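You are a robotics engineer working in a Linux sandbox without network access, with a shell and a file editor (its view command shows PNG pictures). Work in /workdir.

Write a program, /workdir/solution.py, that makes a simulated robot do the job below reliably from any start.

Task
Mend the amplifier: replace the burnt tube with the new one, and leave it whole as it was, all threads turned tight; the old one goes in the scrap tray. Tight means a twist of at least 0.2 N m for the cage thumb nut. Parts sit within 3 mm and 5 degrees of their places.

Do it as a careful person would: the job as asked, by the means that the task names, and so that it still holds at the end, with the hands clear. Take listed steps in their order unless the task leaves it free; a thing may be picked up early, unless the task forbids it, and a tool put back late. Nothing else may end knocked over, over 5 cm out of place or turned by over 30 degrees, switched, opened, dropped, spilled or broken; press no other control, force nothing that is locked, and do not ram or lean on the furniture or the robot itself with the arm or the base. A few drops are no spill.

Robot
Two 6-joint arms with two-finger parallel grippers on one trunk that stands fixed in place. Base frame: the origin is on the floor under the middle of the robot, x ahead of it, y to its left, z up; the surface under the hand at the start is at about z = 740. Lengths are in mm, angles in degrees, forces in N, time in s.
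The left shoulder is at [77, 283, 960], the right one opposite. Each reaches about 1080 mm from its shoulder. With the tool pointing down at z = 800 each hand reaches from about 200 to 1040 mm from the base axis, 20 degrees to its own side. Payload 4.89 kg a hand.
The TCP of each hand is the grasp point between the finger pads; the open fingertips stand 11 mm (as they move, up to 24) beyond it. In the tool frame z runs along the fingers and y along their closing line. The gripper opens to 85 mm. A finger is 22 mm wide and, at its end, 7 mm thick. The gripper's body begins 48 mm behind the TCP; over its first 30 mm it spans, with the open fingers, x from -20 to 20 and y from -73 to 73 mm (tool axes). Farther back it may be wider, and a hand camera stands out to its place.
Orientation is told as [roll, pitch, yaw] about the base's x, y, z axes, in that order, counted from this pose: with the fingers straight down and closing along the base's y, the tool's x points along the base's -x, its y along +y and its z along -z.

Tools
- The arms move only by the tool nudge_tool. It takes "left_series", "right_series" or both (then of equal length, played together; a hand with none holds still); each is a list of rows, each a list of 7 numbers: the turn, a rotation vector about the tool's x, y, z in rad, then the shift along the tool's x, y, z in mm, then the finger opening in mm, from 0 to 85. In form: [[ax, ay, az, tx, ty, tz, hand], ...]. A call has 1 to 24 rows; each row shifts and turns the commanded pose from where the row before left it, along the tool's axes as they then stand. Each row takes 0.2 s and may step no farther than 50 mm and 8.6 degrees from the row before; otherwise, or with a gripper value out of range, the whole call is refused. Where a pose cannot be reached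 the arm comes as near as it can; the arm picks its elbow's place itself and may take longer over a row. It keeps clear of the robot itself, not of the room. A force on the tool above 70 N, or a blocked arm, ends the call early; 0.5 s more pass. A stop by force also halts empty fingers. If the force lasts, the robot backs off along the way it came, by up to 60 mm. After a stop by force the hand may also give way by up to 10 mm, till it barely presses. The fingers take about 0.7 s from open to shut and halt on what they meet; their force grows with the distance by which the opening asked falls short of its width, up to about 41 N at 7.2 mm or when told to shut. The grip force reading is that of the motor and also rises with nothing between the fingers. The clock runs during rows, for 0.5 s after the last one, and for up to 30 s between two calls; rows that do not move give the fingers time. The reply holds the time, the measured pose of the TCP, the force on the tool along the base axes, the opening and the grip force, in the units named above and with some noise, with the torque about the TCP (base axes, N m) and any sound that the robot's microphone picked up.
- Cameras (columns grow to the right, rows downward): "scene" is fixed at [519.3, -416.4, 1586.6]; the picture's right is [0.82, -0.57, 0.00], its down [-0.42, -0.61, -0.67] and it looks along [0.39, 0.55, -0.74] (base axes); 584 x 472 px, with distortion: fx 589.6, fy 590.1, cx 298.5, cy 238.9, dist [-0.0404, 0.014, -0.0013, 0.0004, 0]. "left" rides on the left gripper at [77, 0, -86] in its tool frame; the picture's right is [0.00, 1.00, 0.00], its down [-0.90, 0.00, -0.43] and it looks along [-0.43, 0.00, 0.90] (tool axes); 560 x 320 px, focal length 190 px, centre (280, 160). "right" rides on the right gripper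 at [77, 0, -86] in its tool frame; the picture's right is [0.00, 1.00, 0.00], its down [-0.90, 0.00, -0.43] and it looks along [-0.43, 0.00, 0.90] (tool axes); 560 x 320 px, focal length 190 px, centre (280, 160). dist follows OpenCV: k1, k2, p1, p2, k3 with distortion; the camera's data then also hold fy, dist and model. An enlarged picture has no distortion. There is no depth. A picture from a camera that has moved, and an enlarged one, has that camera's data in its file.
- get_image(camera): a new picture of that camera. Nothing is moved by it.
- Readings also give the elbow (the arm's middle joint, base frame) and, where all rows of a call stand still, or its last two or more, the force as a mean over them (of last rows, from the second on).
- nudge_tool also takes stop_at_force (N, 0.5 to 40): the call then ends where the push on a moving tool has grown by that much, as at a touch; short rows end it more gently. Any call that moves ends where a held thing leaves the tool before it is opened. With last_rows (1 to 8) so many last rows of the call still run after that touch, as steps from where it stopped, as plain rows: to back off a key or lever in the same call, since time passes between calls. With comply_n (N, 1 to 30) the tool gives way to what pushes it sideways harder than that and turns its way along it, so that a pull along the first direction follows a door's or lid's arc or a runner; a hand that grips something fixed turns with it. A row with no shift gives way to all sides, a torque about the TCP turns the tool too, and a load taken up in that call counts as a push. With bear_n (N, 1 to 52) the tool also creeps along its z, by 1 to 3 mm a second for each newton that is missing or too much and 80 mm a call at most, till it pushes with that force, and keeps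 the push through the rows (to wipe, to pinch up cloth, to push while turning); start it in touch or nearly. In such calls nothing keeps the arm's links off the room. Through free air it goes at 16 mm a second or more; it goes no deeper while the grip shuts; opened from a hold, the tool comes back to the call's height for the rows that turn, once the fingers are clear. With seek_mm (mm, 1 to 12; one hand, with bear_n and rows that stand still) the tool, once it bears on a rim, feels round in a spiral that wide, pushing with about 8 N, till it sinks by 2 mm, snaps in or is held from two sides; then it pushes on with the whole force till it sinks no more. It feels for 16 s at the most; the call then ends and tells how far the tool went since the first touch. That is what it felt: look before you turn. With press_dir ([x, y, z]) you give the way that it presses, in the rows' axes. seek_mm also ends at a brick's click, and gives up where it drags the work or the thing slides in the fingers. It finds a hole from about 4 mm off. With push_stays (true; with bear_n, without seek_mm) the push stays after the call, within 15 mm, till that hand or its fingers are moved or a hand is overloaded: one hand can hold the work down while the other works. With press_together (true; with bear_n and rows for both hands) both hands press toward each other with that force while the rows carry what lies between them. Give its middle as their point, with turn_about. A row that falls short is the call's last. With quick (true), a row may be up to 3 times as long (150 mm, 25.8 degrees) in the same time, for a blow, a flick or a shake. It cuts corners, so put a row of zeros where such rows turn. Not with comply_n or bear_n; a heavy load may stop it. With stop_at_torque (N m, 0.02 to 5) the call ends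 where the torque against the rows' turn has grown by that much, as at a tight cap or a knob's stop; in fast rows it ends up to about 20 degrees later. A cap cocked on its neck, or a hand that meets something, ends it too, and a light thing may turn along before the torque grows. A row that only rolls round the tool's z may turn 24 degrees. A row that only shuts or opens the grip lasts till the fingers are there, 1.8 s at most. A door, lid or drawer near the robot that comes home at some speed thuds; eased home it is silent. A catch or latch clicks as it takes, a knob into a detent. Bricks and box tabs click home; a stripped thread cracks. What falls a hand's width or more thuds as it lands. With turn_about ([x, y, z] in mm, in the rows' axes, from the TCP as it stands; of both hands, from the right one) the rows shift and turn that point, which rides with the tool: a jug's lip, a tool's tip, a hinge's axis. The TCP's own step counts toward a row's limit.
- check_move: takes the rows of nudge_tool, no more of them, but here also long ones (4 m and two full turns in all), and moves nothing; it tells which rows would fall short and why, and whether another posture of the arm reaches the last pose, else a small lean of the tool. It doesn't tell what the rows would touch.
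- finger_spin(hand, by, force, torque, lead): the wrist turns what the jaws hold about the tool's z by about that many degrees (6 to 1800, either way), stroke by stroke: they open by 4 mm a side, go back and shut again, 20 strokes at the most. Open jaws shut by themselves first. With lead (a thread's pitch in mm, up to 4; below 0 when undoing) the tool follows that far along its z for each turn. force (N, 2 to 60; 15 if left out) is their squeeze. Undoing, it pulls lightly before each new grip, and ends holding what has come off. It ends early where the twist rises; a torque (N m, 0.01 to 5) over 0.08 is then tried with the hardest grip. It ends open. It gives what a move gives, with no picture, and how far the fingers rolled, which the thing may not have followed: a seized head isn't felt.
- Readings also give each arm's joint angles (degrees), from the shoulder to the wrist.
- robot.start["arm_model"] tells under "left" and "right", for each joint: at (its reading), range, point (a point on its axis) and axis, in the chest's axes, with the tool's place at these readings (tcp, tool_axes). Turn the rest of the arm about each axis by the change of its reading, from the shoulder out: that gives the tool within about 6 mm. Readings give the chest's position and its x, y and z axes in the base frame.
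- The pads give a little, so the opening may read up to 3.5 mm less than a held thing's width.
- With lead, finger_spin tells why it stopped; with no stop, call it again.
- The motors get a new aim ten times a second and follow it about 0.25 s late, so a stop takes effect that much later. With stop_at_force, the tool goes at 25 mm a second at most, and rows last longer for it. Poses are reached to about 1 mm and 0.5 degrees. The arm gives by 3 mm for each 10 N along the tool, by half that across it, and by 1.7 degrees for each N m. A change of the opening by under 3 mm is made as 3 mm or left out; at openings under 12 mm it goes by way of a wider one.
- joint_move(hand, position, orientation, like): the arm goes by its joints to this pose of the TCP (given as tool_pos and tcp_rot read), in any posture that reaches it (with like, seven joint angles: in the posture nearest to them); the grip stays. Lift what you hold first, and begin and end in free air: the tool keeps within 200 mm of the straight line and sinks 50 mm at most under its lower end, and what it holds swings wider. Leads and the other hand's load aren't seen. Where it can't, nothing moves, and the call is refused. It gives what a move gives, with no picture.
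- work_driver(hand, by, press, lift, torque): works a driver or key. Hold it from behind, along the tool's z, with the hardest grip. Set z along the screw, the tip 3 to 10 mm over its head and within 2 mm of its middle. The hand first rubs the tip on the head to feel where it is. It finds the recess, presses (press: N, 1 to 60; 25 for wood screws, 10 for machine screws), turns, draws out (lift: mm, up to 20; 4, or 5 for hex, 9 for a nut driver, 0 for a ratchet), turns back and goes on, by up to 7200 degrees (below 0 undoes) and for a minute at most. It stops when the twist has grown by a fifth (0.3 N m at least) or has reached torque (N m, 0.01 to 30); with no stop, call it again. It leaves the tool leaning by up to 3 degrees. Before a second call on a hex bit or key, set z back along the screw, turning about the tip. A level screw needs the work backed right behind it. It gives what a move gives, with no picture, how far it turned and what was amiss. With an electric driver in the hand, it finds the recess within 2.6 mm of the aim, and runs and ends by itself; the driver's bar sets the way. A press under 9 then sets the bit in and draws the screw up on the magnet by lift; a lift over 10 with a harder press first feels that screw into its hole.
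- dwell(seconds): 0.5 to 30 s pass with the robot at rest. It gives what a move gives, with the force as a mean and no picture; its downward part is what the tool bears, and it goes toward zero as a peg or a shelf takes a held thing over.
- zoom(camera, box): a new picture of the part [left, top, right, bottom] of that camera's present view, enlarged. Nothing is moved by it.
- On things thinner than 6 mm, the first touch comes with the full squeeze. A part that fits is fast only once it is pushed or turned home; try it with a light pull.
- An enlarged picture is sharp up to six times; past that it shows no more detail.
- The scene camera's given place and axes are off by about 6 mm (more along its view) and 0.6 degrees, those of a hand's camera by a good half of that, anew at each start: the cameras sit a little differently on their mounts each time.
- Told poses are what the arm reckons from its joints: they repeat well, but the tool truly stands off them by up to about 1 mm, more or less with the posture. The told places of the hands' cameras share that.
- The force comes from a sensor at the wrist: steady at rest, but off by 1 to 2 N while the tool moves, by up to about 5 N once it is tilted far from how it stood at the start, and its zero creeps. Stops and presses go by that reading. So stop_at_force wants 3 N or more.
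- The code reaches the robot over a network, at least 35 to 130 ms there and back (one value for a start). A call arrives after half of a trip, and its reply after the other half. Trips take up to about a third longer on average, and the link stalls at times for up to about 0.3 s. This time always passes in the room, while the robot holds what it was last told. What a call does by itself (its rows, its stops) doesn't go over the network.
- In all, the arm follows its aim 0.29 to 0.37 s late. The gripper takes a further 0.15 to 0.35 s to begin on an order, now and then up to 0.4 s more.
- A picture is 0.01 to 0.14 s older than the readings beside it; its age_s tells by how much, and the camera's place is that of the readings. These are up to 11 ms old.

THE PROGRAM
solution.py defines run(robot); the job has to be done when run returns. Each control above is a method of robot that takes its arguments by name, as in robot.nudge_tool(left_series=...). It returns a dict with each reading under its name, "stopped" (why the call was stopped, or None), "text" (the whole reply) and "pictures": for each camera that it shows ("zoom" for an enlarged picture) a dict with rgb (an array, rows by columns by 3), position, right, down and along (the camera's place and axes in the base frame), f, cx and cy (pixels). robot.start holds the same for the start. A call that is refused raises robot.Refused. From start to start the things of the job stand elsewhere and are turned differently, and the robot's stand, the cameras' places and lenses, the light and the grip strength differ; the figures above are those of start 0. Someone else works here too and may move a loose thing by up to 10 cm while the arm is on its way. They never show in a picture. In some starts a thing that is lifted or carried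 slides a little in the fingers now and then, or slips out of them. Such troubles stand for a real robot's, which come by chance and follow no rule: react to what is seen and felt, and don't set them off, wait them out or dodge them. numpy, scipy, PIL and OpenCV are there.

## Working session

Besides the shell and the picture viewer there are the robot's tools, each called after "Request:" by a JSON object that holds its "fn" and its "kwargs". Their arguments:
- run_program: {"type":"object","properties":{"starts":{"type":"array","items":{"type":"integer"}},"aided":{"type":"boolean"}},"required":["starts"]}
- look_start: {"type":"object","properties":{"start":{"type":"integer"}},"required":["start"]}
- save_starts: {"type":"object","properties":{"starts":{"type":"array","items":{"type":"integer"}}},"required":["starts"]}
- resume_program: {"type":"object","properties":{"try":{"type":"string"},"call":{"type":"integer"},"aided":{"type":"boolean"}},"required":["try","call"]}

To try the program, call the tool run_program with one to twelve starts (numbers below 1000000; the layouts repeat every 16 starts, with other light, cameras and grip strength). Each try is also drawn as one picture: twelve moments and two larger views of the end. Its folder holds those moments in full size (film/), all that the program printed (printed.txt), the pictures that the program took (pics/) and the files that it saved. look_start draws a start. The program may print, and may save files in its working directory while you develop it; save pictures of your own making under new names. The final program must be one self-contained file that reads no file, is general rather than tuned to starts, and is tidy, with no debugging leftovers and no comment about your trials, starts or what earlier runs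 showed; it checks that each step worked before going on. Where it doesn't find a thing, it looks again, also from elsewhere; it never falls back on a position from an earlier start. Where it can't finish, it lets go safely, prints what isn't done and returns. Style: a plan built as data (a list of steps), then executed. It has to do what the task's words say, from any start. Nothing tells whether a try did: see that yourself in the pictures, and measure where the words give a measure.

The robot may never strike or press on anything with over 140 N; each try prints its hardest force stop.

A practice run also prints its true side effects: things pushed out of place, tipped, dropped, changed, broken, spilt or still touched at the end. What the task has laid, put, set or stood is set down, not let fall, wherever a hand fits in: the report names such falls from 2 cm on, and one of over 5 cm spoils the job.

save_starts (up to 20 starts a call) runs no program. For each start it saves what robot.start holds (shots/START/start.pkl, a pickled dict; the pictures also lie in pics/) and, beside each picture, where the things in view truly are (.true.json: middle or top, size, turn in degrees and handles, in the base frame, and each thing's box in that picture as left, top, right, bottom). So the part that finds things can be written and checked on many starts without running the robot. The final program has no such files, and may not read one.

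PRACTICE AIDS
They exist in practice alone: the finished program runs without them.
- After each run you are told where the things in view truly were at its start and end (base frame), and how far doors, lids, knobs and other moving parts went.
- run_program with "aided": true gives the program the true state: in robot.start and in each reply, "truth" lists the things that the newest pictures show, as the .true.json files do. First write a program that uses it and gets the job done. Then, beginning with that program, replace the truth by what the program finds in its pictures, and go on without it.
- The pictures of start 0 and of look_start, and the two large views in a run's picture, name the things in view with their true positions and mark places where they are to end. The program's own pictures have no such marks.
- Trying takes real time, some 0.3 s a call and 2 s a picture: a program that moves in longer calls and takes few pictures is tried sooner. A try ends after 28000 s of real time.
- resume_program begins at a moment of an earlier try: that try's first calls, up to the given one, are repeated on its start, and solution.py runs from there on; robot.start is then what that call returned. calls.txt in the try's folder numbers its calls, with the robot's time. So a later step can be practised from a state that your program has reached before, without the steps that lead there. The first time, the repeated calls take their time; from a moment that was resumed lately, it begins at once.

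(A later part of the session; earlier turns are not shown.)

```bash
cd /workdir; wc -l src/*.py; cat dev/build.sh; cat src/a_head.py src/b_vision.py
```

```text
  133 src/a_head.py
  148 src/b_vision.py
  205 src/c_arm.py
  116 src/d_things.py
  599 src/e_bench.py
  235 src/f_steps.py
 1436 total
#!/bin/bash
# build.sh final | dev ["python settings, e.g. STOP_AT='x'; FAULT=0.4"]
cd /workdir; cat src/[a-f]_*.py > solution.py
if [ "$1" = dev ]; then cat dev/shim.py >> solution.py; [ -n "$2" ] && echo "$2" >> solution.py; fi
python3 -m py_compile solution.py && wc -l solution.py
"""Mend the tube amplifier.

The left hand undoes the two thumb nuts, lifts off cage and screening can, pulls the burnt
tube, plugs in the new one and puts everything back. The right hand brings the burnt tube to
the scrap tray and the new one to a clear spot on the table, where the hands pass tubes on.

Lengths are in mm, angles in degrees, forces in N, places in the robot's base frame.
"""
import itertools
from contextlib import suppress
from dataclasses import dataclass

import cv2
import numpy as np
from scipy import ndimage, optimize
from scipy.spatial.transform import Rotation

UP = np.array([0.0, 0.0, 1.0])
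FINGERS_DOWN = np.diag([-1.0, 1.0, -1.0])
TABLE_HEIGHT = 740.0


class Trouble(Exception):
    """A step did not work out."""


class NoRoom(Trouble):
    """A hand cannot get to where it is wanted."""


class NotSeen(Trouble):
    """A thing does not show in a hand's camera."""


# ---------------------------------------------------------------------------- geometry

def turned(roll=0.0, pitch=0.0, yaw=0.0):
    return Rotation.from_euler("xyz", [roll, pitch, yaw], degrees=True).as_matrix()


def attitude(yaw, lean=0.0, roll=0.0):
    """Tool axes. A positive lean points the fingers toward yaw and lowers the camera."""
    return turned(yaw=yaw) @ turned(roll=roll) @ turned(pitch=-lean) @ FINGERS_DOWN


def angles_of(axes):
    return Rotation.from_matrix(axes @ FINGERS_DOWN).as_euler("xyz", degrees=True)


def toward(heading):
    return np.array([np.cos(np.radians(heading)), np.sin(np.radians(heading)), 0.0])


def heading_of(way):
    return float(np.degrees(np.arctan2(way[1], way[0])))


def wrapped(angle, period=360.0):
    return (angle + period / 2) % period - period / 2


def apart(a, b):
    """Horizontal distance."""
    return float(np.hypot(a[0] - b[0], a[1] - b[1]))


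def between(start, end, count):
    """Poses from start (left out) to end. The yaw never passes behind, where the wrist ends."""
    first, last = angles_of(start[1]), angles_of(end[1])
    return [(start[0] + share * (end[0] - start[0]),
             turned(*(first + share * (last - first))) @ FINGERS_DOWN)
            for share in np.arange(1, count + 1) / count]


def steps_between(start, end, step):
    swing = np.linalg.norm(angles_of(end[1]) - angles_of(start[1]))
    return int(max(1, np.ceil(np.linalg.norm(end[0] - start[0]) / step), np.ceil(swing / 7.5)))


@dataclass
class Block:
    """An upright box with rounded corners that reaches down to the table."""
    top: np.ndarray
    heading: float
    half: tuple
    rounding: float = 0.0

    def beside(self, points):
        """Horizontal distance of points from the outline, negative inside."""
        local = np.abs((points - self.top) @ turned(yaw=self.heading)[:, :2]) - self.half
        ahead, left = local[..., 0], local[..., 1]
        outside = np.hypot(np.maximum(ahead, 0), np.maximum(left, 0))
        return outside + np.minimum(np.maximum(ahead, left), 0) - self.rounding

    def distance(self, points):
        side, above = self.beside(points), points[..., 2] - self.top[2]
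        outside = np.hypot(np.maximum(side, 0), np.maximum(above, 0))
        return outside + np.minimum(np.maximum(side, above), 0)

    def points(self, height, spacing=20.0):
        """Points over the faces of the top part, so many mm high."""
        half = np.add(self.half, self.rounding)
        local = box_points((*-half, -height), (*half, 0), spacing)
        return self.top + local @ turned(yaw=self.heading).T


def box_points(low, high, spacing):
    """Points over the faces of a box."""
    ticks = [np.linspace(a, b, int(np.ceil(abs(b - a) / spacing)) + 1) for a, b in zip(low, high)]
    points = np.stack(np.meshgrid(*ticks), -1).reshape(-1, 3)
    return points[(np.isclose(points, low) | np.isclose(points, high)).any(1)]


def fingertip_reach(opening):
    return float(np.interp(opening, [26, 48, 85], [23.8, 20.5, 11.0]))


def hand_boxes(opening):
    """Boxes round fingers, gripper body and camera, in tool axes: (low, high, point spacing)."""
    tip, gap = fingertip_reach(opening), opening / 2
    finger = [((-11, gap, tip - 8), (11, gap + 7.5, tip), 7.5),
              ((-11, gap, tip - 38), (11, gap + 13, tip - 12), 11),
              ((-14, gap, -32), (14, min(gap + 26, 73), tip - 42), 15),
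              ((-18, gap, -48), (18, min(gap + 42, 73), -34), 18)]
    mirrored = [((a[0], -b[1], a[2]), (b[0], -a[1], b[2]), spacing) for a, b, spacing in finger]
    return finger + mirrored + [((-20, -73, -78), (20, 73, -48), 20),
                                ((-42, -66, -200), (42, 66, -80), 30),
                                ((42, -20, -112), (97, 20, -70), 20)]


def ring(middle, radius):
    return middle + radius * np.array([toward(angle) for angle in range(0, 360, 30)])


# ---------------------------------------------------------------------------- pictures

class View:
    """A hand camera's picture.

    mount is the camera's shift and turn off its told place, gains its white balance.
    """

    def __init__(self, picture, tool_axes, mount, gains):
        self.picture, self.tool_axes, self.gains = picture, tool_axes, gains
        self.hidden = np.zeros(np.shape(picture["rgb"])[:2], np.uint8)
        told = np.column_stack([picture["right"], picture["down"], picture["along"]])
        self.position = np.asarray(picture["position"]) + tool_axes @ mount[:3]
        self.axes = Rotation.from_rotvec(tool_axes @ np.radians(mount[3:])).as_matrix() @ told

    def project(self, points):
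        local = (points - self.position) @ self.axes
        flat = local[..., :2] / np.maximum(local[..., 2:], 1.0)
        return flat * self.picture["f"] + [self.picture["cx"], self.picture["cy"]]

    def hide(self, points):
        """Leaves out the part of the picture that a body with these points covers."""
        points = points[(points - self.position) @ self.axes[:, 2] > 10]
        if len(points):
            cv2.fillConvexPoly(self.hidden, cv2.convexHull(np.int32(self.project(points))), 1)

    def colours(self, points):
        """The colours seen at a two-dimensional array of points; zero where nothing is seen."""
        pixels = (self.project(points) - 0.5).astype(np.float32)
        rgb = (np.float32(self.picture["rgb"]) + 1) * (1 - self.hidden)[..., None]
        return cv2.remap(rgb, pixels, None, cv2.INTER_LINEAR) * np.float32(self.gains)

    def plan(self, middle, half, grain):
        """A square of level points about middle, and the colours seen there."""
        ticks = np.arange(-round(half / grain), round(half / grain) + 1) * grain
        x, y = np.meshgrid(ticks, ticks, indexing="ij")
        points = middle + np.dstack([x, y, 0 * x])
        return points, self.colours(points)


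def ramp(value, low, high):
    return np.clip((value - low) / (high - low), 0, 1)


def shade(name, colours, grain):
    """How much each point of a plan has the named look, from 0 to 1."""
    seen = colours[..., 0] > 0
    if name == "line":
        light = np.log(ndimage.gaussian_filter(colours[..., 0], 0.15 / grain) + 12)
        width = 2 * int(0.8 / grain) + 1
        return ramp(light - ndimage.grey_opening(light, width), 0.04, 0.35) * seen
    red, green, blue = np.log(cv2.GaussianBlur(colours, (0, 0), 0.8) + 6).transpose(2, 0, 1)
    warmth, greenness = red - blue, green - (red + blue) / 2
    if name == "yellow":
        return ramp(warmth, 0.6, 0.9) * ramp(greenness, 0.05, 0.2)
    if name == "red":
        return ramp(red - green, 0.5, 0.9)
    if name == "brass":
        return ramp(warmth, 0.6, 0.85) * ramp(red - green, 0.7, 0.5)
    if name == "shiny brass":
        bright = ramp(colours[..., 0], 100, 160) * ramp(warmth, 0.15, 0.3)
        return (0.6 * bright + 0.4 * ramp(warmth, 0.55, 0.8)) * ramp(red - green, 0.7, 0.5)
    if name == "wood":
        return ramp(warmth, 0.1, 0.22) * ramp(warmth, 0.8, 0.6) * ramp(greenness, 0.22, 0.14)
    usual = np.percentile(green[seen], 70) if seen.any() else 0.0
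    if name == "black":
        return ramp(usual - green, 0.5, 1.1) * seen
    return ramp(np.abs(warmth - 0.04), 0.27, 0.15) * ramp(np.abs(greenness), 0.19, 0.1) * seen


def fit_disc(view, guess, radius, hole, tint, reach):
    """The middle of a level disc within reach of guess and its radius as seen, or None.

    tint weighs red, green and blue so that the disc is brighter than what lies around it.
    """
    grain = 0.4
    points, colours = view.plan(guess, reach + radius + 4, grain)
    ticks = np.arange(-round((radius + 4) / grain), round((radius + 4) / grain) + 1) * grain
    out = np.hypot(*np.meshgrid(ticks, ticks))
    template = ((out > hole) & (out < radius)).astype(np.float32)
    likeness = cv2.matchTemplate(colours @ np.float32(tint), template, cv2.TM_CCOEFF_NORMED)
    row, column = np.unravel_index(likeness.argmax(), likeness.shape)
    if likeness.max() < 0.45:
        return None
    middle = points[row + len(ticks) // 2, column + len(ticks) // 2]
    spokes = np.array([toward(angle) for angle in range(0, 360, 5)])
    for band in (3.0, 1.2):
        radii = radius + np.arange(-band, band, 0.05)
        profiles = view.colours(middle + spokes[:, None] * radii[:, None]) @ np.float32(tint)
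        edges = radii[ndimage.gaussian_filter1d(profiles, 5, order=1, mode="nearest").argmin(1)]
        fit = optimize.least_squares(lambda c: spokes[:, :2] @ c[:2] + c[2] - edges,
                                     [0, 0, radius], loss="cauchy", f_scale=0.2)
        middle, radius = middle + [*fit.x[:2], 0], fit.x[2]
    return (middle, radius) if np.mean(np.abs(fit.fun) < 0.5) > 0.55 else None


def fit_pattern(view, guess, pattern, reach, grain):
    """Middle, heading and score of the best match of a pattern within reach of guess.

    A pattern lists strips (shade, weight, from, to, inner, outer): from and to lie along the
    thing, inner and outer to both sides of its axis.
    """
    size = max(np.hypot(max(-start, end), outer) for _, _, start, end, _, outer in pattern)
    points, colours = view.plan(guess, reach + size + 2 * grain, grain)
    shades = {name: shade(name, colours, grain).astype(np.float32) for name, *_ in pattern}
    ticks = np.arange(-round(size / grain), round(size / grain) + 1) * grain
    x, y = np.meshgrid(ticks, ticks, indexing="ij")

    def best_at(heading):
        cos, sin, _ = toward(heading)
        along, across = cos * x + sin * y, np.abs(cos * y - sin * x)
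        kernels = dict.fromkeys(shades, 0.0)
        for name, weight, start, end, inner, outer in pattern:
            depth = np.minimum(np.minimum(along - start, end - along), outer - across)
            strip = ramp(np.minimum(depth, across - inner) if inner else depth, -grain / 2, grain / 2)
            kernels[name] = kernels[name] + weight * strip / strip.sum()
        scores = sum(cv2.matchTemplate(shades[name], np.float32(kernel), cv2.TM_CCORR)
                     for name, kernel in kernels.items())
        row, column = np.unravel_index(scores.argmax(), scores.shape)
        return points[row + len(ticks) // 2, column + len(ticks) // 2], heading, float(scores.max())

    best = max((best_at(heading) for heading in range(-180, 180, 6)), key=lambda fit: fit[2])
    for step in (2.0, 0.5):
        best = max((best_at(best[1] + k * step) for k in range(-2, 3)), key=lambda fit: fit[2])
    return best


def green_gaps(view, points, outward):
    """How far outside each point a green ground begins; NaN where none shows."""
    out = np.arange(-20, 20, 0.2)
    colours = np.log(view.colours(points[:, None] + outward[:, None] * out[:, None]) + 6)
    green = ramp(colours[..., 1] - colours[..., 0], 0.05, 0.3)
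    rise = ndimage.gaussian_filter1d(green, 4, order=1, mode="nearest")
    return np.where(rise.max(1) > 0.05, out[rise.argmax(1)], np.nan)


def spots(view, middle, half, name, size):
    """Places within half of middle where a patch of that shade and size shows, best first."""
    grain = 1.5
    points, colours = view.plan(middle, half, grain)
    seen = ndimage.minimum_filter(colours[..., 0], 5) > 0
    look = shade(name, colours, grain) * seen
    blur = size / grain / 3
    blob = ndimage.gaussian_filter(look, blur) - ndimage.gaussian_filter(look, 2.5 * blur)
    peaks = (blob == ndimage.maximum_filter(blob, int(size / grain) | 1)) & (blob > 0.06)
    return list(points[peaks][np.argsort(-blob[peaks])])
```

```bash
cd /workdir; cat src/c_arm.py src/d_things.py
```

```text
# ---------------------------------------------------------------------------- one arm

class Arm:
    """Moves one arm, feels with it and looks through its camera."""

    CAMERA = np.array([77.0, 0.0, -86.0])
    JOINTS = [0, 1, 3, 4, 5, 6]

    def __init__(self, robot, hand):
        self.robot, self.hand, self.reading = robot, hand, robot.start
        self.aim, self.opening = self.pose, 85.0
        self.hold, self.dropped, self.snapped = None, False, False
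        self.mount, self.gains = np.zeros(6), np.ones(3)
        self.first_picture, self.first_axes = robot.start["pictures"][hand], self.pose[1]
        model = robot.start["arm_model"][hand]
        chest, origin = np.array(robot.start["chest axes"]).T, robot.start["chest position"]
        self.rest, self.limits = (np.array(model[key])[self.JOINTS] for key in ("at", "range"))
        self.hinges = np.array(model["point"])[self.JOINTS] @ chest.T + origin
        self.spindles = np.array(model["axis"])[self.JOINTS] @ chest.T
        self.rest_pose = (chest @ model["tcp"] + origin, chest @ np.array(model["tool_axes"]).T)

    def read(self, name):
        return np.asarray(self.reading[f"{self.hand}_{name}"], float)

    @property
    def pose(self):
        return self.read("tool_pos"), turned(*self.read("tcp_rot")) @ FINGERS_DOWN

    def joints_for(self, position, axes, bend=16.0):
        """Joint angles for a pose, or None where the elbow would be bent by less than bend."""
        joints, before = self.rest.copy(), np.inf
        joints[5] = np.clip(joints[5] + angles_of(axes)[2], -170, 170)
        for _ in range(40):
            turn, shift, hinges, spindles = np.eye(3), np.zeros(3), [], []
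            for hinge, spindle, angle in zip(self.hinges, self.spindles, joints - self.rest):
                hinges.append(turn @ hinge + shift)
                spindles.append(turn @ spindle)
                own = cv2.Rodrigues(spindle * np.radians(angle))[0]
                turn, shift = turn @ own, shift + turn @ (hinge - own @ hinge)
            tool = turn @ self.rest_pose[0] + shift
            twist = cv2.Rodrigues(axes @ (turn @ self.rest_pose[1]).T)[0].ravel()
            error = np.r_[position - tool, 300 * twist]
            miss = np.linalg.norm(error)
            if miss < 0.5:
                room = np.minimum(joints - self.limits[:, 0], self.limits[:, 1] - joints)
                return joints if room.min() > 3 and joints[2] > bend else None
            if miss > 0.98 * before:
                break
            before = miss
            slope = np.hstack([np.cross(spindles, tool - np.array(hinges)), 300 * np.array(spindles)])
            step = np.degrees(np.linalg.solve(slope @ slope.T + 30 * np.eye(6), slope @ error))
            joints = np.clip(joints + step * min(1, 20 / np.abs(step).max()), *self.limits.T)
        return None

    def reaches(self, position, axes, headroom=0.0):
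        return abs(angles_of(axes)[2]) < 165 and all(
            self.joints_for(position + lift * UP, axes) is not None for lift in {headroom, 0.0})

    def play(self, rows, **stops):
        """Runs rows of nudge_tool and tells whether they were stopped."""
        for first in range(0, len(rows), 24):
            series = [[float(value) for value in row] for row in rows[first:first + 24]]
            self.reading = self.robot.nudge_tool(**{f"{self.hand}_series": series}, **stops)
            self.snapped |= any(line.startswith("heard") and "snap" in line
                                for line in self.reading["text"].split("\n"))
            self.dropped |= "left the tool" in (self.reading["stopped"] or "")
            if self.reading["stopped"] or "out of reach" in self.reading["text"]:
                self.aim = self.pose
                return True
        return False

    def still(self):
        return [0] * 6 + [self.opening]

    def rows_to(self, poses, step):
        """Rows that lead through the poses in straight lines."""
        rows = []
        for goal in poses:
            for position, axes in between(self.aim, goal, steps_between(self.aim, goal, step)):
                here, own = self.aim
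                rows.append([*Rotation.from_matrix(own.T @ axes).as_rotvec(),
                             *(own.T @ (position - here)), self.opening])
                self.aim = position, axes
        return rows

    def follow(self, poses, step=40.0):
        return self.play(self.rows_to(poses, step) + [self.still()])

    def shift(self, by, step=40.0):
        return self.follow([(self.aim[0] + by, self.aim[1])], step)

    def has_drifted(self):
        """In free air: goes on from the measured pose, if the commanded one has left it."""
        position, axes = self.pose
        off = np.linalg.norm(position - self.aim[0]), np.linalg.norm(axes - self.aim[1])
        drifted = (off[0] > 2.5 or off[1] > 0.02) and np.linalg.norm(self.read("force")) < 10
        if drifted:
            self.aim = position, axes
        return drifted

    def settle(self, position, axes):
        """Goes to a pose in free air and takes out an error that is left."""
        if np.linalg.norm(self.aim[0] - position) > 0.01:
            self.follow([(position, axes)])
        error = self.pose[0] - position
        if np.linalg.norm(error[:2]) > 1.2:
            self.aim = position + 0.6 * error, axes
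            self.follow([(position, axes)])

    def feel(self, position, force=4.0):
        """Goes slowly toward a place and tells whether it touched something on the way."""
        return self.play(self.rows_to([(position, self.aim[1])], 4.0), stop_at_force=force)

    def push_down(self, slack):
        """Pushes harder and harder, giving way to the sides, and tells whether something snapped in."""
        start = self.pose[0][2]
        while not self.snapped and start - self.aim[0][2] < 36 and start - self.pose[0][2] < 9:
            push = self.read("force") - slack
            if push[2] > 48 or self.shift(push * [0.08, 0.08, 0] - 3 * UP, 1.5):
                break
        self.shift((self.pose[0][2] - self.aim[0][2]) * UP)
        return self.snapped

    def grip(self, opening):
        self.opening = min(opening, 85.0)
        self.play([self.still()])

    def rolling(self, angle, step):
        """Rows that roll the wrist, clockwise as seen from behind."""
        count = max(1, int(np.ceil(abs(angle) / step)))
        self.aim = self.aim[0], self.aim[1] @ turned(yaw=angle)
        return [[0, 0, np.radians(angle / count), 0, 0, 0, self.opening]] * count

    def spin(self, angle, step=23.5, **stops):
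        return self.play(self.rolling(angle, step), **stops)

    def regrip(self, opening, angle, position):
        """Opens, rolls the wrist back, moves to that place and shuts again."""
        self.opening = opening
        rows = [self.still(), *self.rolling(angle, 23.5), *self.rows_to([(position, self.aim[1])], 40)]
        self.opening = 0.0
        self.play(rows + [self.still()])

    def points(self, opening):
        """The outside of the hand and of what it holds, in tool axes."""
        parts = [box_points(*box) for box in hand_boxes(self.hold.width if self.hold else opening)]
        return np.vstack(parts + ([self.hold.points] if self.hold else []))

    def view(self, picture):
        return View(picture, self.pose[1], self.mount, self.gains)

    def preview(self, position, axes):
        """The geometry of a picture taken from that pose."""
        change = axes @ self.first_axes.T
        camera = {key: change @ self.first_picture[key] for key in ("right", "down", "along")}
        camera["position"] = position + axes @ self.CAMERA
        return View({**self.first_picture, **camera}, axes, self.mount, self.gains)

    def sees(self, position, axes, points):
        """Whether the points would show from that pose, above or between the open fingers."""
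        column, row = self.preview(position, axes).project(points).T
        aside = np.abs(column - self.first_picture["cx"])
        return bool(np.all((row > 2) & (aside < 270) & (row < np.where(aside < 50, 280, 185))))

    def look(self):
        """A whole picture, with the hand itself left out."""
        view = self.view(self.robot.get_image(camera=self.hand)["pictures"][self.hand])
        position, axes = self.pose
        for low, high, spacing in hand_boxes(self.opening)[:-1]:
            corners = box_points(np.subtract(low, 6), np.add(high, 6), spacing)
            view.hide(position + corners @ axes.T)
        return view

    def zoom(self, points):
        """An enlarged picture that takes in the points."""
        pixels = self.preview(*self.pose).project(points)
        size = np.array(np.shape(self.first_picture["rgb"])[1::-1], float)
        span = size * np.clip((np.ptp(pixels, axis=0) / size).max(), 1 / 6, 0.9)
        corner = np.clip((pixels.min(0) + pixels.max(0) - span) / 2, 0, size - span)
        box = [float(edge) for edge in (*corner, *(corner + span))]
        return self.view(self.robot.zoom(camera=self.hand, box=box)["pictures"]["zoom"])

    def balance(self, wood):
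        """Sets the camera's white balance by the bare table round that place."""
        colours = self.view(self.first_picture).plan(wood, 90, 3)[1].reshape(-1, 3) / self.gains
        self.gains = np.array([155, 134, 106]) / np.median(colours[colours[:, 0] > 0], axis=0)

    def calibrate(self, sightings, marks):
        """Fits the camera's mount and fixed marks to (mark's number, view, place seen)."""
        pixels = [view.project(seen) for _, view, seen in sightings]

        def misses(guess):
            errors = [guess[:3] / 4.0, guess[3:6] / 0.5, (guess[8::3] - marks[:, 2]) / 5.0]
            for (number, view, seen), pixel in zip(sightings, pixels):
                trial = View(view.picture, view.tool_axes, guess[:6], self.gains)
                scale = np.linalg.norm(seen - view.position) / view.picture["f"] / 0.3
                errors.append((trial.project(guess[6:].reshape(-1, 3)[number]) - pixel) * scale)
            return np.concatenate(errors)

        fit = optimize.least_squares(misses, np.r_[self.mount, marks.ravel()], loss="soft_l1",
                                     f_scale=2.0)
        self.mount = fit.x[:6]
        return fit.x[6:].reshape(-1, 3)



# ---------------------------------------------------------------------------- the things

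@dataclass(frozen=True)
class Kind:
    """Size and looks of a thing in one way of resting on a level surface."""
    half: tuple              # half length and half width, less the rounding
    rounding: float
    height: float
    rise: float              # height of the point called its middle
    shade: str
    distance: float          # from which the camera measures it
    disc: tuple = None       # radius, hole and tint of a round top face, or else
    pattern: tuple = None    # its strips for fit_pattern
    least: float = 0.5       # the score that the pattern has to reach
    depths: tuple = ()       # how far past its middle the fingertips may reach, best first
    margin: float = 12.0     # how much wider than the thing the fingers open
    pull: float = 12.0       # the force allowed for taking it out of the amplifier
    places: tuple = ()       # its own parking places, (ahead, left) in the amplifier's frame
    rolls: bool = False      # it lies on its round side
    righting: tuple = None   # of a fallen thing: its upright axes, as a turn of its own

    @property
    def radius(self):
        return float(np.hypot(*self.half)) + self.rounding

    @property
    def width(self):
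        return 2 * (self.half[1] + self.rounding)

    @property
    def length(self):
        return 2 * (self.half[0] + self.rounding)

    @property
    def patch(self):
        """The size of the blob that it makes in a wide picture."""
        return max(self.width, self.length - 60)

    def measure(self, view, guess, reach):
        """The middle and heading of such a thing as the view shows it near guess, or None."""
        if self.disc:
            fit = fit_disc(view, guess, *self.disc, reach)
            return (fit[0], 0.0) if fit and abs(fit[1] / self.disc[0] - 1) < 0.13 else None
        grain = float(np.clip(self.radius / 100, 0.3, 0.8))
        middle, heading, score = fit_pattern(view, guess, self.pattern, reach, grain)
        return (middle, heading) if score > self.least else None


def outline(name, length, width, band):
    """The pattern of a plain rectangle of one shade."""
    end, side, corner = length / 2, width / 2, 2 * band
    return ((name, 0.5, corner - end, end - corner, side - band, side),
            (name, -0.5, corner - end, end - corner, side, side + band),
            (name, 0.25, -end, band - end, 0, side - corner),
            (name, -0.25, -end - band, -end, 0, side - corner),
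            (name, 0.25, end - band, end, 0, side - corner),
            (name, -0.25, end, end + band, 0, side - corner))


LYING = dict(depths=(7, 5, 3), margin=8, rolls=True)
SHARED_PLACES = ((-210, -140), (-210, -40), (-210, -240), (-270, -90), (-270, -190))
CAGE_PLACES = ((-185, 230), (-250, 230), (-185, 350))

STAND = Kind((0, 0), 20, 12, 12, "wood", 150, disc=(19.8, 6.5, (1, 0, -0.5)))
TRAY = Kind((57, 37), 8, 28, 28, "yellow", 200, pattern=outline("yellow", 130, 90, 5), least=0.45)
NUT = Kind((0, 0), 13, 13, 13, "brass", 140, disc=(12.6, 3.8, (1, 0, -0.5)), depths=(10.4, 8, 6),
           places=((-25, 290), (-25, 205), (55, 320), (55, 210)))
NUT_ON_EDGE = Kind((6.5, 12.5), 0, 25, 12.5, "brass", 140, righting=(0, 90, 0), **LYING, pattern=(
    ("brass", 0.8, -2, 6, 0, 12), ("brass", -0.8, 7.5, 11, 0, 12),               # head
    ("brass", 0.2, -6, -3, 0, 6), ("brass", -0.5, -7, -3.5, 8, 13),              # collar
    ("brass", -0.5, -11, -7.5, 0, 8), ("brass", -0.3, -2, 6, 14, 17)))
CAN = Kind((0, 0), 14, 62, 62, "red", 140, disc=(13.8, -1, (1, -1, 0)), depths=(27.5, 20, 12),
           margin=14, pull=40, places=((-135, 40), (-220, 40), (50, 245), (50, 330)))
CAN_LYING = Kind((31, 14), 0, 28, 14, "red", 140, pattern=outline("red", 64, 28, 3),
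                 righting=(0, 90, 0), **LYING)
CAGE = Kind((90, 26), 0, 73, 73, "black", 170, pattern=outline("black", 179, 51.5, 4),
            depths=(24.5, 18, 12), margin=24, places=CAGE_PLACES)
CAGE_ON_SIDE = Kind((90, 36.5), 0, 52, 52, "black", 170, pattern=outline("black", 179, 73, 4),
                    depths=(15, 11), places=CAGE_PLACES, righting=(-90, 0, 0))
NEW_TUBE = Kind((18.5, 3), 8, 22, 11, "grey", 150, least=0.55, pull=40, **LYING, pattern=(
    ("line", 0.25, -11.1, -9.9, 0, 8), ("line", 0.25, 9.9, 11.1, 0, 8),          # mica rings
    ("line", -0.5, -9, 9, 0, 8), ("grey", 0.3, -9, 9, 0, 5),                     # plate
    ("line", 0.2, -26, -13, 0, 6), ("grey", -0.2, -26, -13, 6.5, 11),            # pins
    ("grey", 0.3, 14, 23, 0, 8), ("grey", -0.3, -20, 24, 12, 15)))               # dome, around
BURNT_TUBE = Kind((18.5, 3), 8, 22, 11, "black", 150, pull=40, **LYING, pattern=(
    ("black", 0.8, -18, 13, 0, 10.5), ("black", -0.5, -18, 13, 11.5, 15),        # sooted glass
    ("black", -0.3, 14.5, 22, 0, 8), ("grey", 0.2, 14.5, 23, 0, 8),              # white top
    ("line", 0.3, -27, -21.5, 0, 6)))                                            # pins


class Thing:
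    """What is known of one thing. The first of its postures is the one to work with."""

    def __init__(self, name, *postures):
        self.name, self.postures, self.kind = name, postures, postures[0]
        self.middle, self.heading = None, 0.0
        self.home = None        # its middle when fitted in the amplifier
        self.fitted = False
        self.astray = False     # it fell or sits badly, and has to be brought back first

    def block(self):
        kind = self.kind
        top = self.middle + (kind.height - kind.rise) * UP
        return Block(top, self.heading, kind.half, kind.rounding)


@dataclass
class Hold:
    """How a thing sits in the hand, in tool axes."""
    thing: Thing
    width: float
    middle: np.ndarray
    axes: np.ndarray
    points: np.ndarray
```

```bash
cd /workdir; sed -n 1,310p src/e_bench.py
```

```text
# ---------------------------------------------------------------------------- the bench

class Bench:
    """Both arms, and what is known of the things before them.

    The amplifier's frame has its origin on the chassis under the burnt tube; at() takes places
    as (ahead, left, up) from there.
    """

    NUT_TOP, TUBE_TOP, MAT, TABLE = 86.0, 55.0, -49.0, -60.0
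    FLOORS = (  # middle of the top, half length and half width, rounding
        ((0, 0, TABLE), (2000, 2000), 0),                                       # table
        ((70, 0, MAT), (140, 380), 0),                                          # repair board
        ((25, 0, 0), (75, 125), 0))                                             # chassis
    FITTINGS = (
        ((-56, -88, -8), (10, 30), 0),                                          # knob and switch
        ((70, 0, 56), (30, 110), 0),                                            # transformers
        ((0, 0, 10), (0, 0), 14),                                               # socket
        ((0, 40, TUBE_TOP), (0, 0), 13), ((0, -40, TUBE_TOP), (0, 0), 13),      # good tubes
        ((0, 74, NUT_TOP), (0, 0), 8), ((0, -74, NUT_TOP), (0, 0), 8))          # posts
    REST = {"left": (500.0, 440.0, 980.0), "right": (500.0, -380.0, 980.0)}

    def __init__(self, robot):
        self.left, self.right = Arm(robot, "left"), Arm(robot, "right")
        self.origin, self.heading, self.resting = None, 0.0, set()
        self.first_offset = None
        self.setbacks, self.chance = 0, np.random.default_rng(0)
        self.things = {thing.name: thing for thing in (
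            Thing("left nut", NUT, NUT_ON_EDGE), Thing("right nut", NUT, NUT_ON_EDGE),
            Thing("cage", CAGE, CAGE_ON_SIDE), Thing("can", CAN, CAN_LYING),
            Thing("burnt tube", BURNT_TUBE), Thing("new tube", NEW_TUBE),
            Thing("tray", TRAY), Thing("stand", STAND))}

    # ---- where things are

    def at(self, ahead, left, up):
        return self.origin + turned(yaw=self.heading) @ [ahead, left, up]

    def place_amplifier(self, nuts):
        """Sets the amplifier's frame and the homes of its parts by the tops of both nuts."""
        self.heading = heading_of(nuts[0] - nuts[1]) - 90
        self.origin = np.mean(nuts, axis=0) - self.NUT_TOP * UP
        homes = {"left nut": nuts[0], "right nut": nuts[1], "cage": self.at(0, 0, 73),
                 "can": self.at(0, 0, 64), "burnt tube": self.at(0, 0, 28.5),
                 "new tube": self.at(0, 0, 28.5)}
        for name, home in homes.items():
            self.things[name].home = home
            if self.things[name].fitted:
                self.mark_fitted(self.things[name])

    def mark_fitted(self, thing):
        thing.kind, thing.fitted = thing.postures[0], True
        thing.middle, thing.heading = thing.home, self.heading + 90

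    def fixed(self, parts):
        return [Block(self.at(*top), self.heading, half, rounding) for top, half, rounding in parts]

    def floors(self):
        """The surfaces that a thing can come to rest on, from low to high."""
        cage = self.things["cage"]
        return self.fixed(self.FLOORS) + ([cage.block()] if cage.fitted and not cage.astray else [])

    def others(self, but=None):
        held = [arm.hold.thing for arm in (self.left, self.right) if arm.hold]
        return [thing for thing in self.things.values()
                if thing.middle is not None and thing not in (but, *held)]

    def blocks(self, but=None):
        """All that stands in the way."""
        if self.origin is None:
            return []
        upright_tube, = self.fixed([((0, 0, self.TUBE_TOP), (0, 0), 13)])
        return self.fixed(self.FLOORS + self.FITTINGS) + [
            upright_tube if thing.fitted and thing.kind.rolls else thing.block()
            for thing in self.others(but)]

    def resting_at(self, kind, place):
        """The middle of such a thing when it rests at that place."""
        floor = max(block.top[2] for block in self.floors() if block.beside(place) < 0)
        return np.array([place[0], place[1], floor + kind.rise])

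    def scrapped(self, thing):
        return thing.kind is BURNT_TUBE and self.things["tray"].block().beside(thing.middle) < -12

    # ---- moving

    def choose(self, arm, options, points, room, blocks, headroom=0.0, test=None):
        """The cheapest of (cost, position, axes) within reach that keeps the points clear.

        Less room than asked costs extra. After setbacks the costs are shaken, to try other ways.
        """
        shake, best = 0.4 * self.setbacks, (np.inf, None, None)
        other = self.REST[self.partner(arm).hand]
        options = [(cost + shake * self.chance.random(), *pose) for cost, *pose in options]
        for cost, position, axes in sorted(options, key=lambda option: option[0]):
            if cost >= best[0]:
                break
            crowded = min(apart(position, other), apart(position - 200 * axes[:, 2], other)) < 270
            if crowded or (test and not test(position, axes)):
                continue
            placed = position + points @ axes.T
            clearance = min(block.distance(placed).min() for block in blocks)
            cost += 8 * max(0.0, 1 - clearance / room)
            if clearance > room / 4 and cost < best[0] and arm.reaches(position, axes, headroom):
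                best = cost, position, axes
        if best[1] is None:
            raise NoRoom(f"the {arm.hand} hand finds no room to get there")
        return best[1:]

    def travel(self, arm, position, axes, opening=None):
        """Goes to a pose over whatever is in the way, and carries a held thing low."""
        if opening is None:
            opening = arm.opening
        points, blocks = arm.points(max(opening, arm.opening)), self.blocks()

        def raised(place, own):
            placed = place + points @ own.T
            lacks = [block.top[2] + 14 - placed[block.beside(placed) < 18, 2].min(initial=np.inf)
                     for block in blocks]
            return place + max([0.0, *lacks]) * UP

        def within_reach(place, own):
            inward = (arm.hinges[0] - place) * [1, 1, 0] / apart(arm.hinges[0], place)
            for back in range(0, 200, 10):
                nearer = raised(place + back * inward, own)
                if arm.joints_for(nearer, own, 10) is not None:
                    return nearer, own
            raise Trouble(f"the {arm.hand} hand finds no way")

        arm.has_drifted()
        start, goal = arm.aim, (position, axes)
        way = between(start, goal, steps_between(start, goal, 25))[:-1]
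        if arm.hold:
            way = [(np.array([*place[:2], min(start[0][2], position[2])]), own) for place, own in way]
        way = [(raised(*start), start[1]), *(within_reach(*pose) for pose in way), (raised(*goal), axes)]
        heights = ndimage.maximum_filter1d([place[2] for place, _ in way], 3, mode="nearest")
        way = [(np.array([*place[:2], height]), own) for (place, own), height in zip(way, heights)]
        rows = arm.rows_to(way[:1], 25) + [arm.still()]
        arm.opening = opening
        stopped = arm.play(rows + arm.rows_to(way[1:] + [goal], 40) + [arm.still()])
        if not stopped and arm.has_drifted():
            stopped = arm.follow([goal])
        self.check_hold(arm)
        if stopped or np.linalg.norm(arm.pose[0] - position) > 6:
            arm.shift(25 * UP)
            raise Trouble(f"the {arm.hand} hand did not get through")

    def rest(self, arm):
        if arm not in self.resting:
            self.travel(arm, np.array(self.REST[arm.hand]), attitude(0), 85.0)
            self.resting.add(arm)

    def partner(self, arm):
        return self.right if arm is self.left else self.left

    def use(self, arm):
        """Clears the bench for one arm."""
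        self.rest(self.partner(arm))
        self.resting.discard(arm)
        return arm

    # ---- looking

    def aim_camera(self, arm, point, radius, distance, yaw=None, lean=0.0, slant=0.0, spread=180):
        """Brings the camera to that distance from a point, slanted so far from straight above.

        It looks toward yaw, or up to spread beside that.
        """
        if yaw is None:
            yaw = angles_of(arm.aim[1])[2]
        options, turns, tilts = [], range(-spread, spread + 1, 30), (0, -12, 12, -24, 24)
        for turn, tip, roll, more in itertools.product(turns, tilts, tilts, (0, 40, 80)):
            axes = attitude(yaw + turn, lean + tip, roll)
            camera = point + turned(0, -slant, yaw + turn) @ UP * (distance + more)
            cost = abs(turn) / 45 + np.hypot(tip, roll) / 12 + more / 40
            options.append((cost, camera - axes @ arm.CAMERA, axes))
        pose = self.choose(arm, options, arm.points(85), 15, self.blocks(),
                           test=lambda position, axes: arm.sees(position, axes, ring(point, radius)))
        self.travel(arm, *pose, 85.0)

    def guesses(self, arm, thing, around):
        """Where to look for a thing: where it was left, then what shows in wider pictures."""
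        kind = thing.postures[0]
        if thing.middle is not None:
            around = thing.middle
            yield around
        for ahead, left, yaw in ((0, 0, 0), (-110, 0, 60), (-40, -130, -40), (-40, 130, 40)):
            middle = self.at(0, 0, self.MAT + 0.6 * kind.height)
            middle[:2] = around[:2] + (ahead, left)
            try:
                self.aim_camera(arm, middle, 20, 270, self.heading + yaw, slant=15)
            except Trouble:
                continue
            view, places = arm.look(), []
            table, board, *tops = self.floors()
            for floor in [*tops[::-1], board]:
                for block in self.blocks(thing):
                    if block.top[2] > floor.top[2] + 1:
                        view.hide(block.points(block.top[2] - floor.top[2]))
                middle[2] = floor.top[2] + 0.6 * kind.height
                extent = -20 if kind is STAND else 280 if floor is board else 0
                places += [place for place in spots(view, middle, 230, kind.shade, kind.patch)
                           if floor.beside(place) < extent and place[0] < self.at(190, 0, 0)[0]][:3]
            yield from sorted(places, key=lambda place: apart(place, around))[:4]
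            if kind is BURNT_TUBE and apart(self.things["tray"].middle, around) < 120:
                yield self.things["tray"].middle

    def recognise(self, arm, thing, guess):
        """Posture, middle and heading of the thing as the camera shows it near guess, or None."""
        upright = thing.postures[0]
        reach = 12 + upright.radius / 2
        twins = [other for other in self.others(thing) if other.postures == thing.postures]
        view = arm.zoom(np.vstack([ring(self.resting_at(kind, guess), kind.radius + reach)
                                   for kind in thing.postures]))
        for kind in thing.postures[::-1]:
            fit = kind.measure(view, self.resting_at(kind, guess), reach)
            if fit and all(apart(twin.middle, fit[0]) > 12 for twin in twins):
                heading = fit[1]
                if kind is CAGE:    # its ends look alike, and it is to go back as it was
                    heading = thing.heading + wrapped(heading - thing.heading, 180)
                return kind, self.resting_at(kind, fit[0]), heading
        return None

    def find(self, arm, thing, around=None, yaw=None, lean=0.0):
        """Measures a loose thing from straight above, and searches for it where it has gone."""
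        kind = thing.postures[0]
        for guess in self.guesses(arm, thing, around):
            for _ in range(3):
                point = self.resting_at(kind, guess)
                try:
                    self.aim_camera(arm, point, min(kind.radius + 3, 75), kind.distance, yaw, lean)
                except Trouble:
                    break
                seen = self.recognise(arm, thing, guess)
                if seen is None:
                    break
                if np.linalg.norm(self.resting_at(kind, seen[1]) - point) < 5 + kind.width / 10:
                    thing.kind, thing.middle, thing.heading = seen
                    return
                guess = seen[1]
        raise NotSeen(f"the {thing.name} is not to be seen")

    def calibrate(self, arm, things, views):
        """Looks at fixed discs from many sides; returns where they are and corrects the camera."""
        sightings = []
        for number, yaw, lean, slant in views:
            thing = things[number]
            self.aim_camera(arm, thing.middle, 24, 150, self.heading + yaw, lean, slant)
            view = arm.zoom(ring(thing.middle, 36))
            fit = thing.kind.measure(view, thing.middle, 20)
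            if fit:
                sightings.append((number, view, fit[0]))
        if len(sightings) < len(views) - 2:
            raise Trouble(f"the {things[0].name} does not show clearly")
        return arm.calibrate(sightings, np.array([thing.middle for thing in things]))

    def chassis_offset(self):
        """How far ahead, left and turned the edges of the chassis show off their places."""
        arm = self.use(self.left)
        self.aim_camera(arm, self.at(-40, 0, 0), 30, 290, self.heading, spread=0)
        front = [(-50, left, -1, 0) for left in range(-50, 116, 5)]
        sides = [(ahead, 125 * side, 0, side) for ahead in range(-42, 30, 4) for side in (-1, 1)]
        ahead, left, to_ahead, to_left = np.transpose(front + sides)
        points = np.array([self.at(*place, 0) for place in zip(ahead, left)])
        outward = np.column_stack([to_ahead, to_left, 0 * left]) @ turned(yaw=self.heading).T
        gaps = green_gaps(arm.zoom(np.vstack([points + 25 * outward, points])), points, outward)
        slopes = np.column_stack([to_ahead, to_left, np.radians(ahead * to_left - left * to_ahead)])
        seen = ~np.isnan(gaps)
        fit = optimize.least_squares(lambda offset: slopes[seen] @ offset - gaps[seen], np.zeros(3),
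                                     loss="soft_l1", f_scale=0.3)
        agreeing = np.abs(slopes @ fit.x - gaps) < 1.5
        if min(agreeing[:len(front)].sum(), agreeing[len(front):].sum()) < 10:
            raise Trouble("the edges of the chassis do not show")
        return fit.x

    # ---- taking

    def check_hold(self, arm):
        """Notes where the held thing has fallen, if it is gone from the fingers."""
        hold = arm.hold
        if hold and (arm.dropped or arm.read("width") < hold.width - 6):
            thing, place, arm.hold = hold.thing, arm.pose[0] + arm.pose[1] @ hold.middle, None
            thing.fitted, thing.astray = False, True
            thing.middle = self.resting_at(thing.kind, place)
            if apart(place, thing.home) < 25:
                self.mark_fitted(thing)
            raise Trouble(f"the {thing.name} has slipped from the fingers")

    def grasp(self, arm, thing, position, axes, width=None, own_axes=None):
        """Comes up to a pose along the fingers and shuts them on the thing."""
        width = width or thing.kind.width
        before = position - APPROACH * axes[:, 2]
        self.travel(arm, before, axes, width + thing.kind.margin)
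        arm.settle(before, axes)
        if arm.feel(position, 5) and np.linalg.norm(arm.pose[0] - position) > 3:
            arm.follow([(before, axes)])
            raise Trouble(f"the fingers met something on the way to the {thing.name}")
        position, axes = arm.pose
        arm.grip(0.0)
        if abs(arm.read("width") - width + 0.8) > 3:
            arm.grip(width + thing.kind.margin)
            arm.follow([(before, axes)])
            raise Trouble(f"the fingers missed the {thing.name}")
        level = turned(yaw=thing.heading)
        own_axes = axes.T @ (level if own_axes is None else own_axes)
        middle = axes.T @ (thing.middle - position) * [1, 0, 1]
        shape = (thing.block().points(thing.kind.height) - thing.middle) @ level
        arm.hold = Hold(thing, width, middle, own_axes, middle + shape @ own_axes.T)
```

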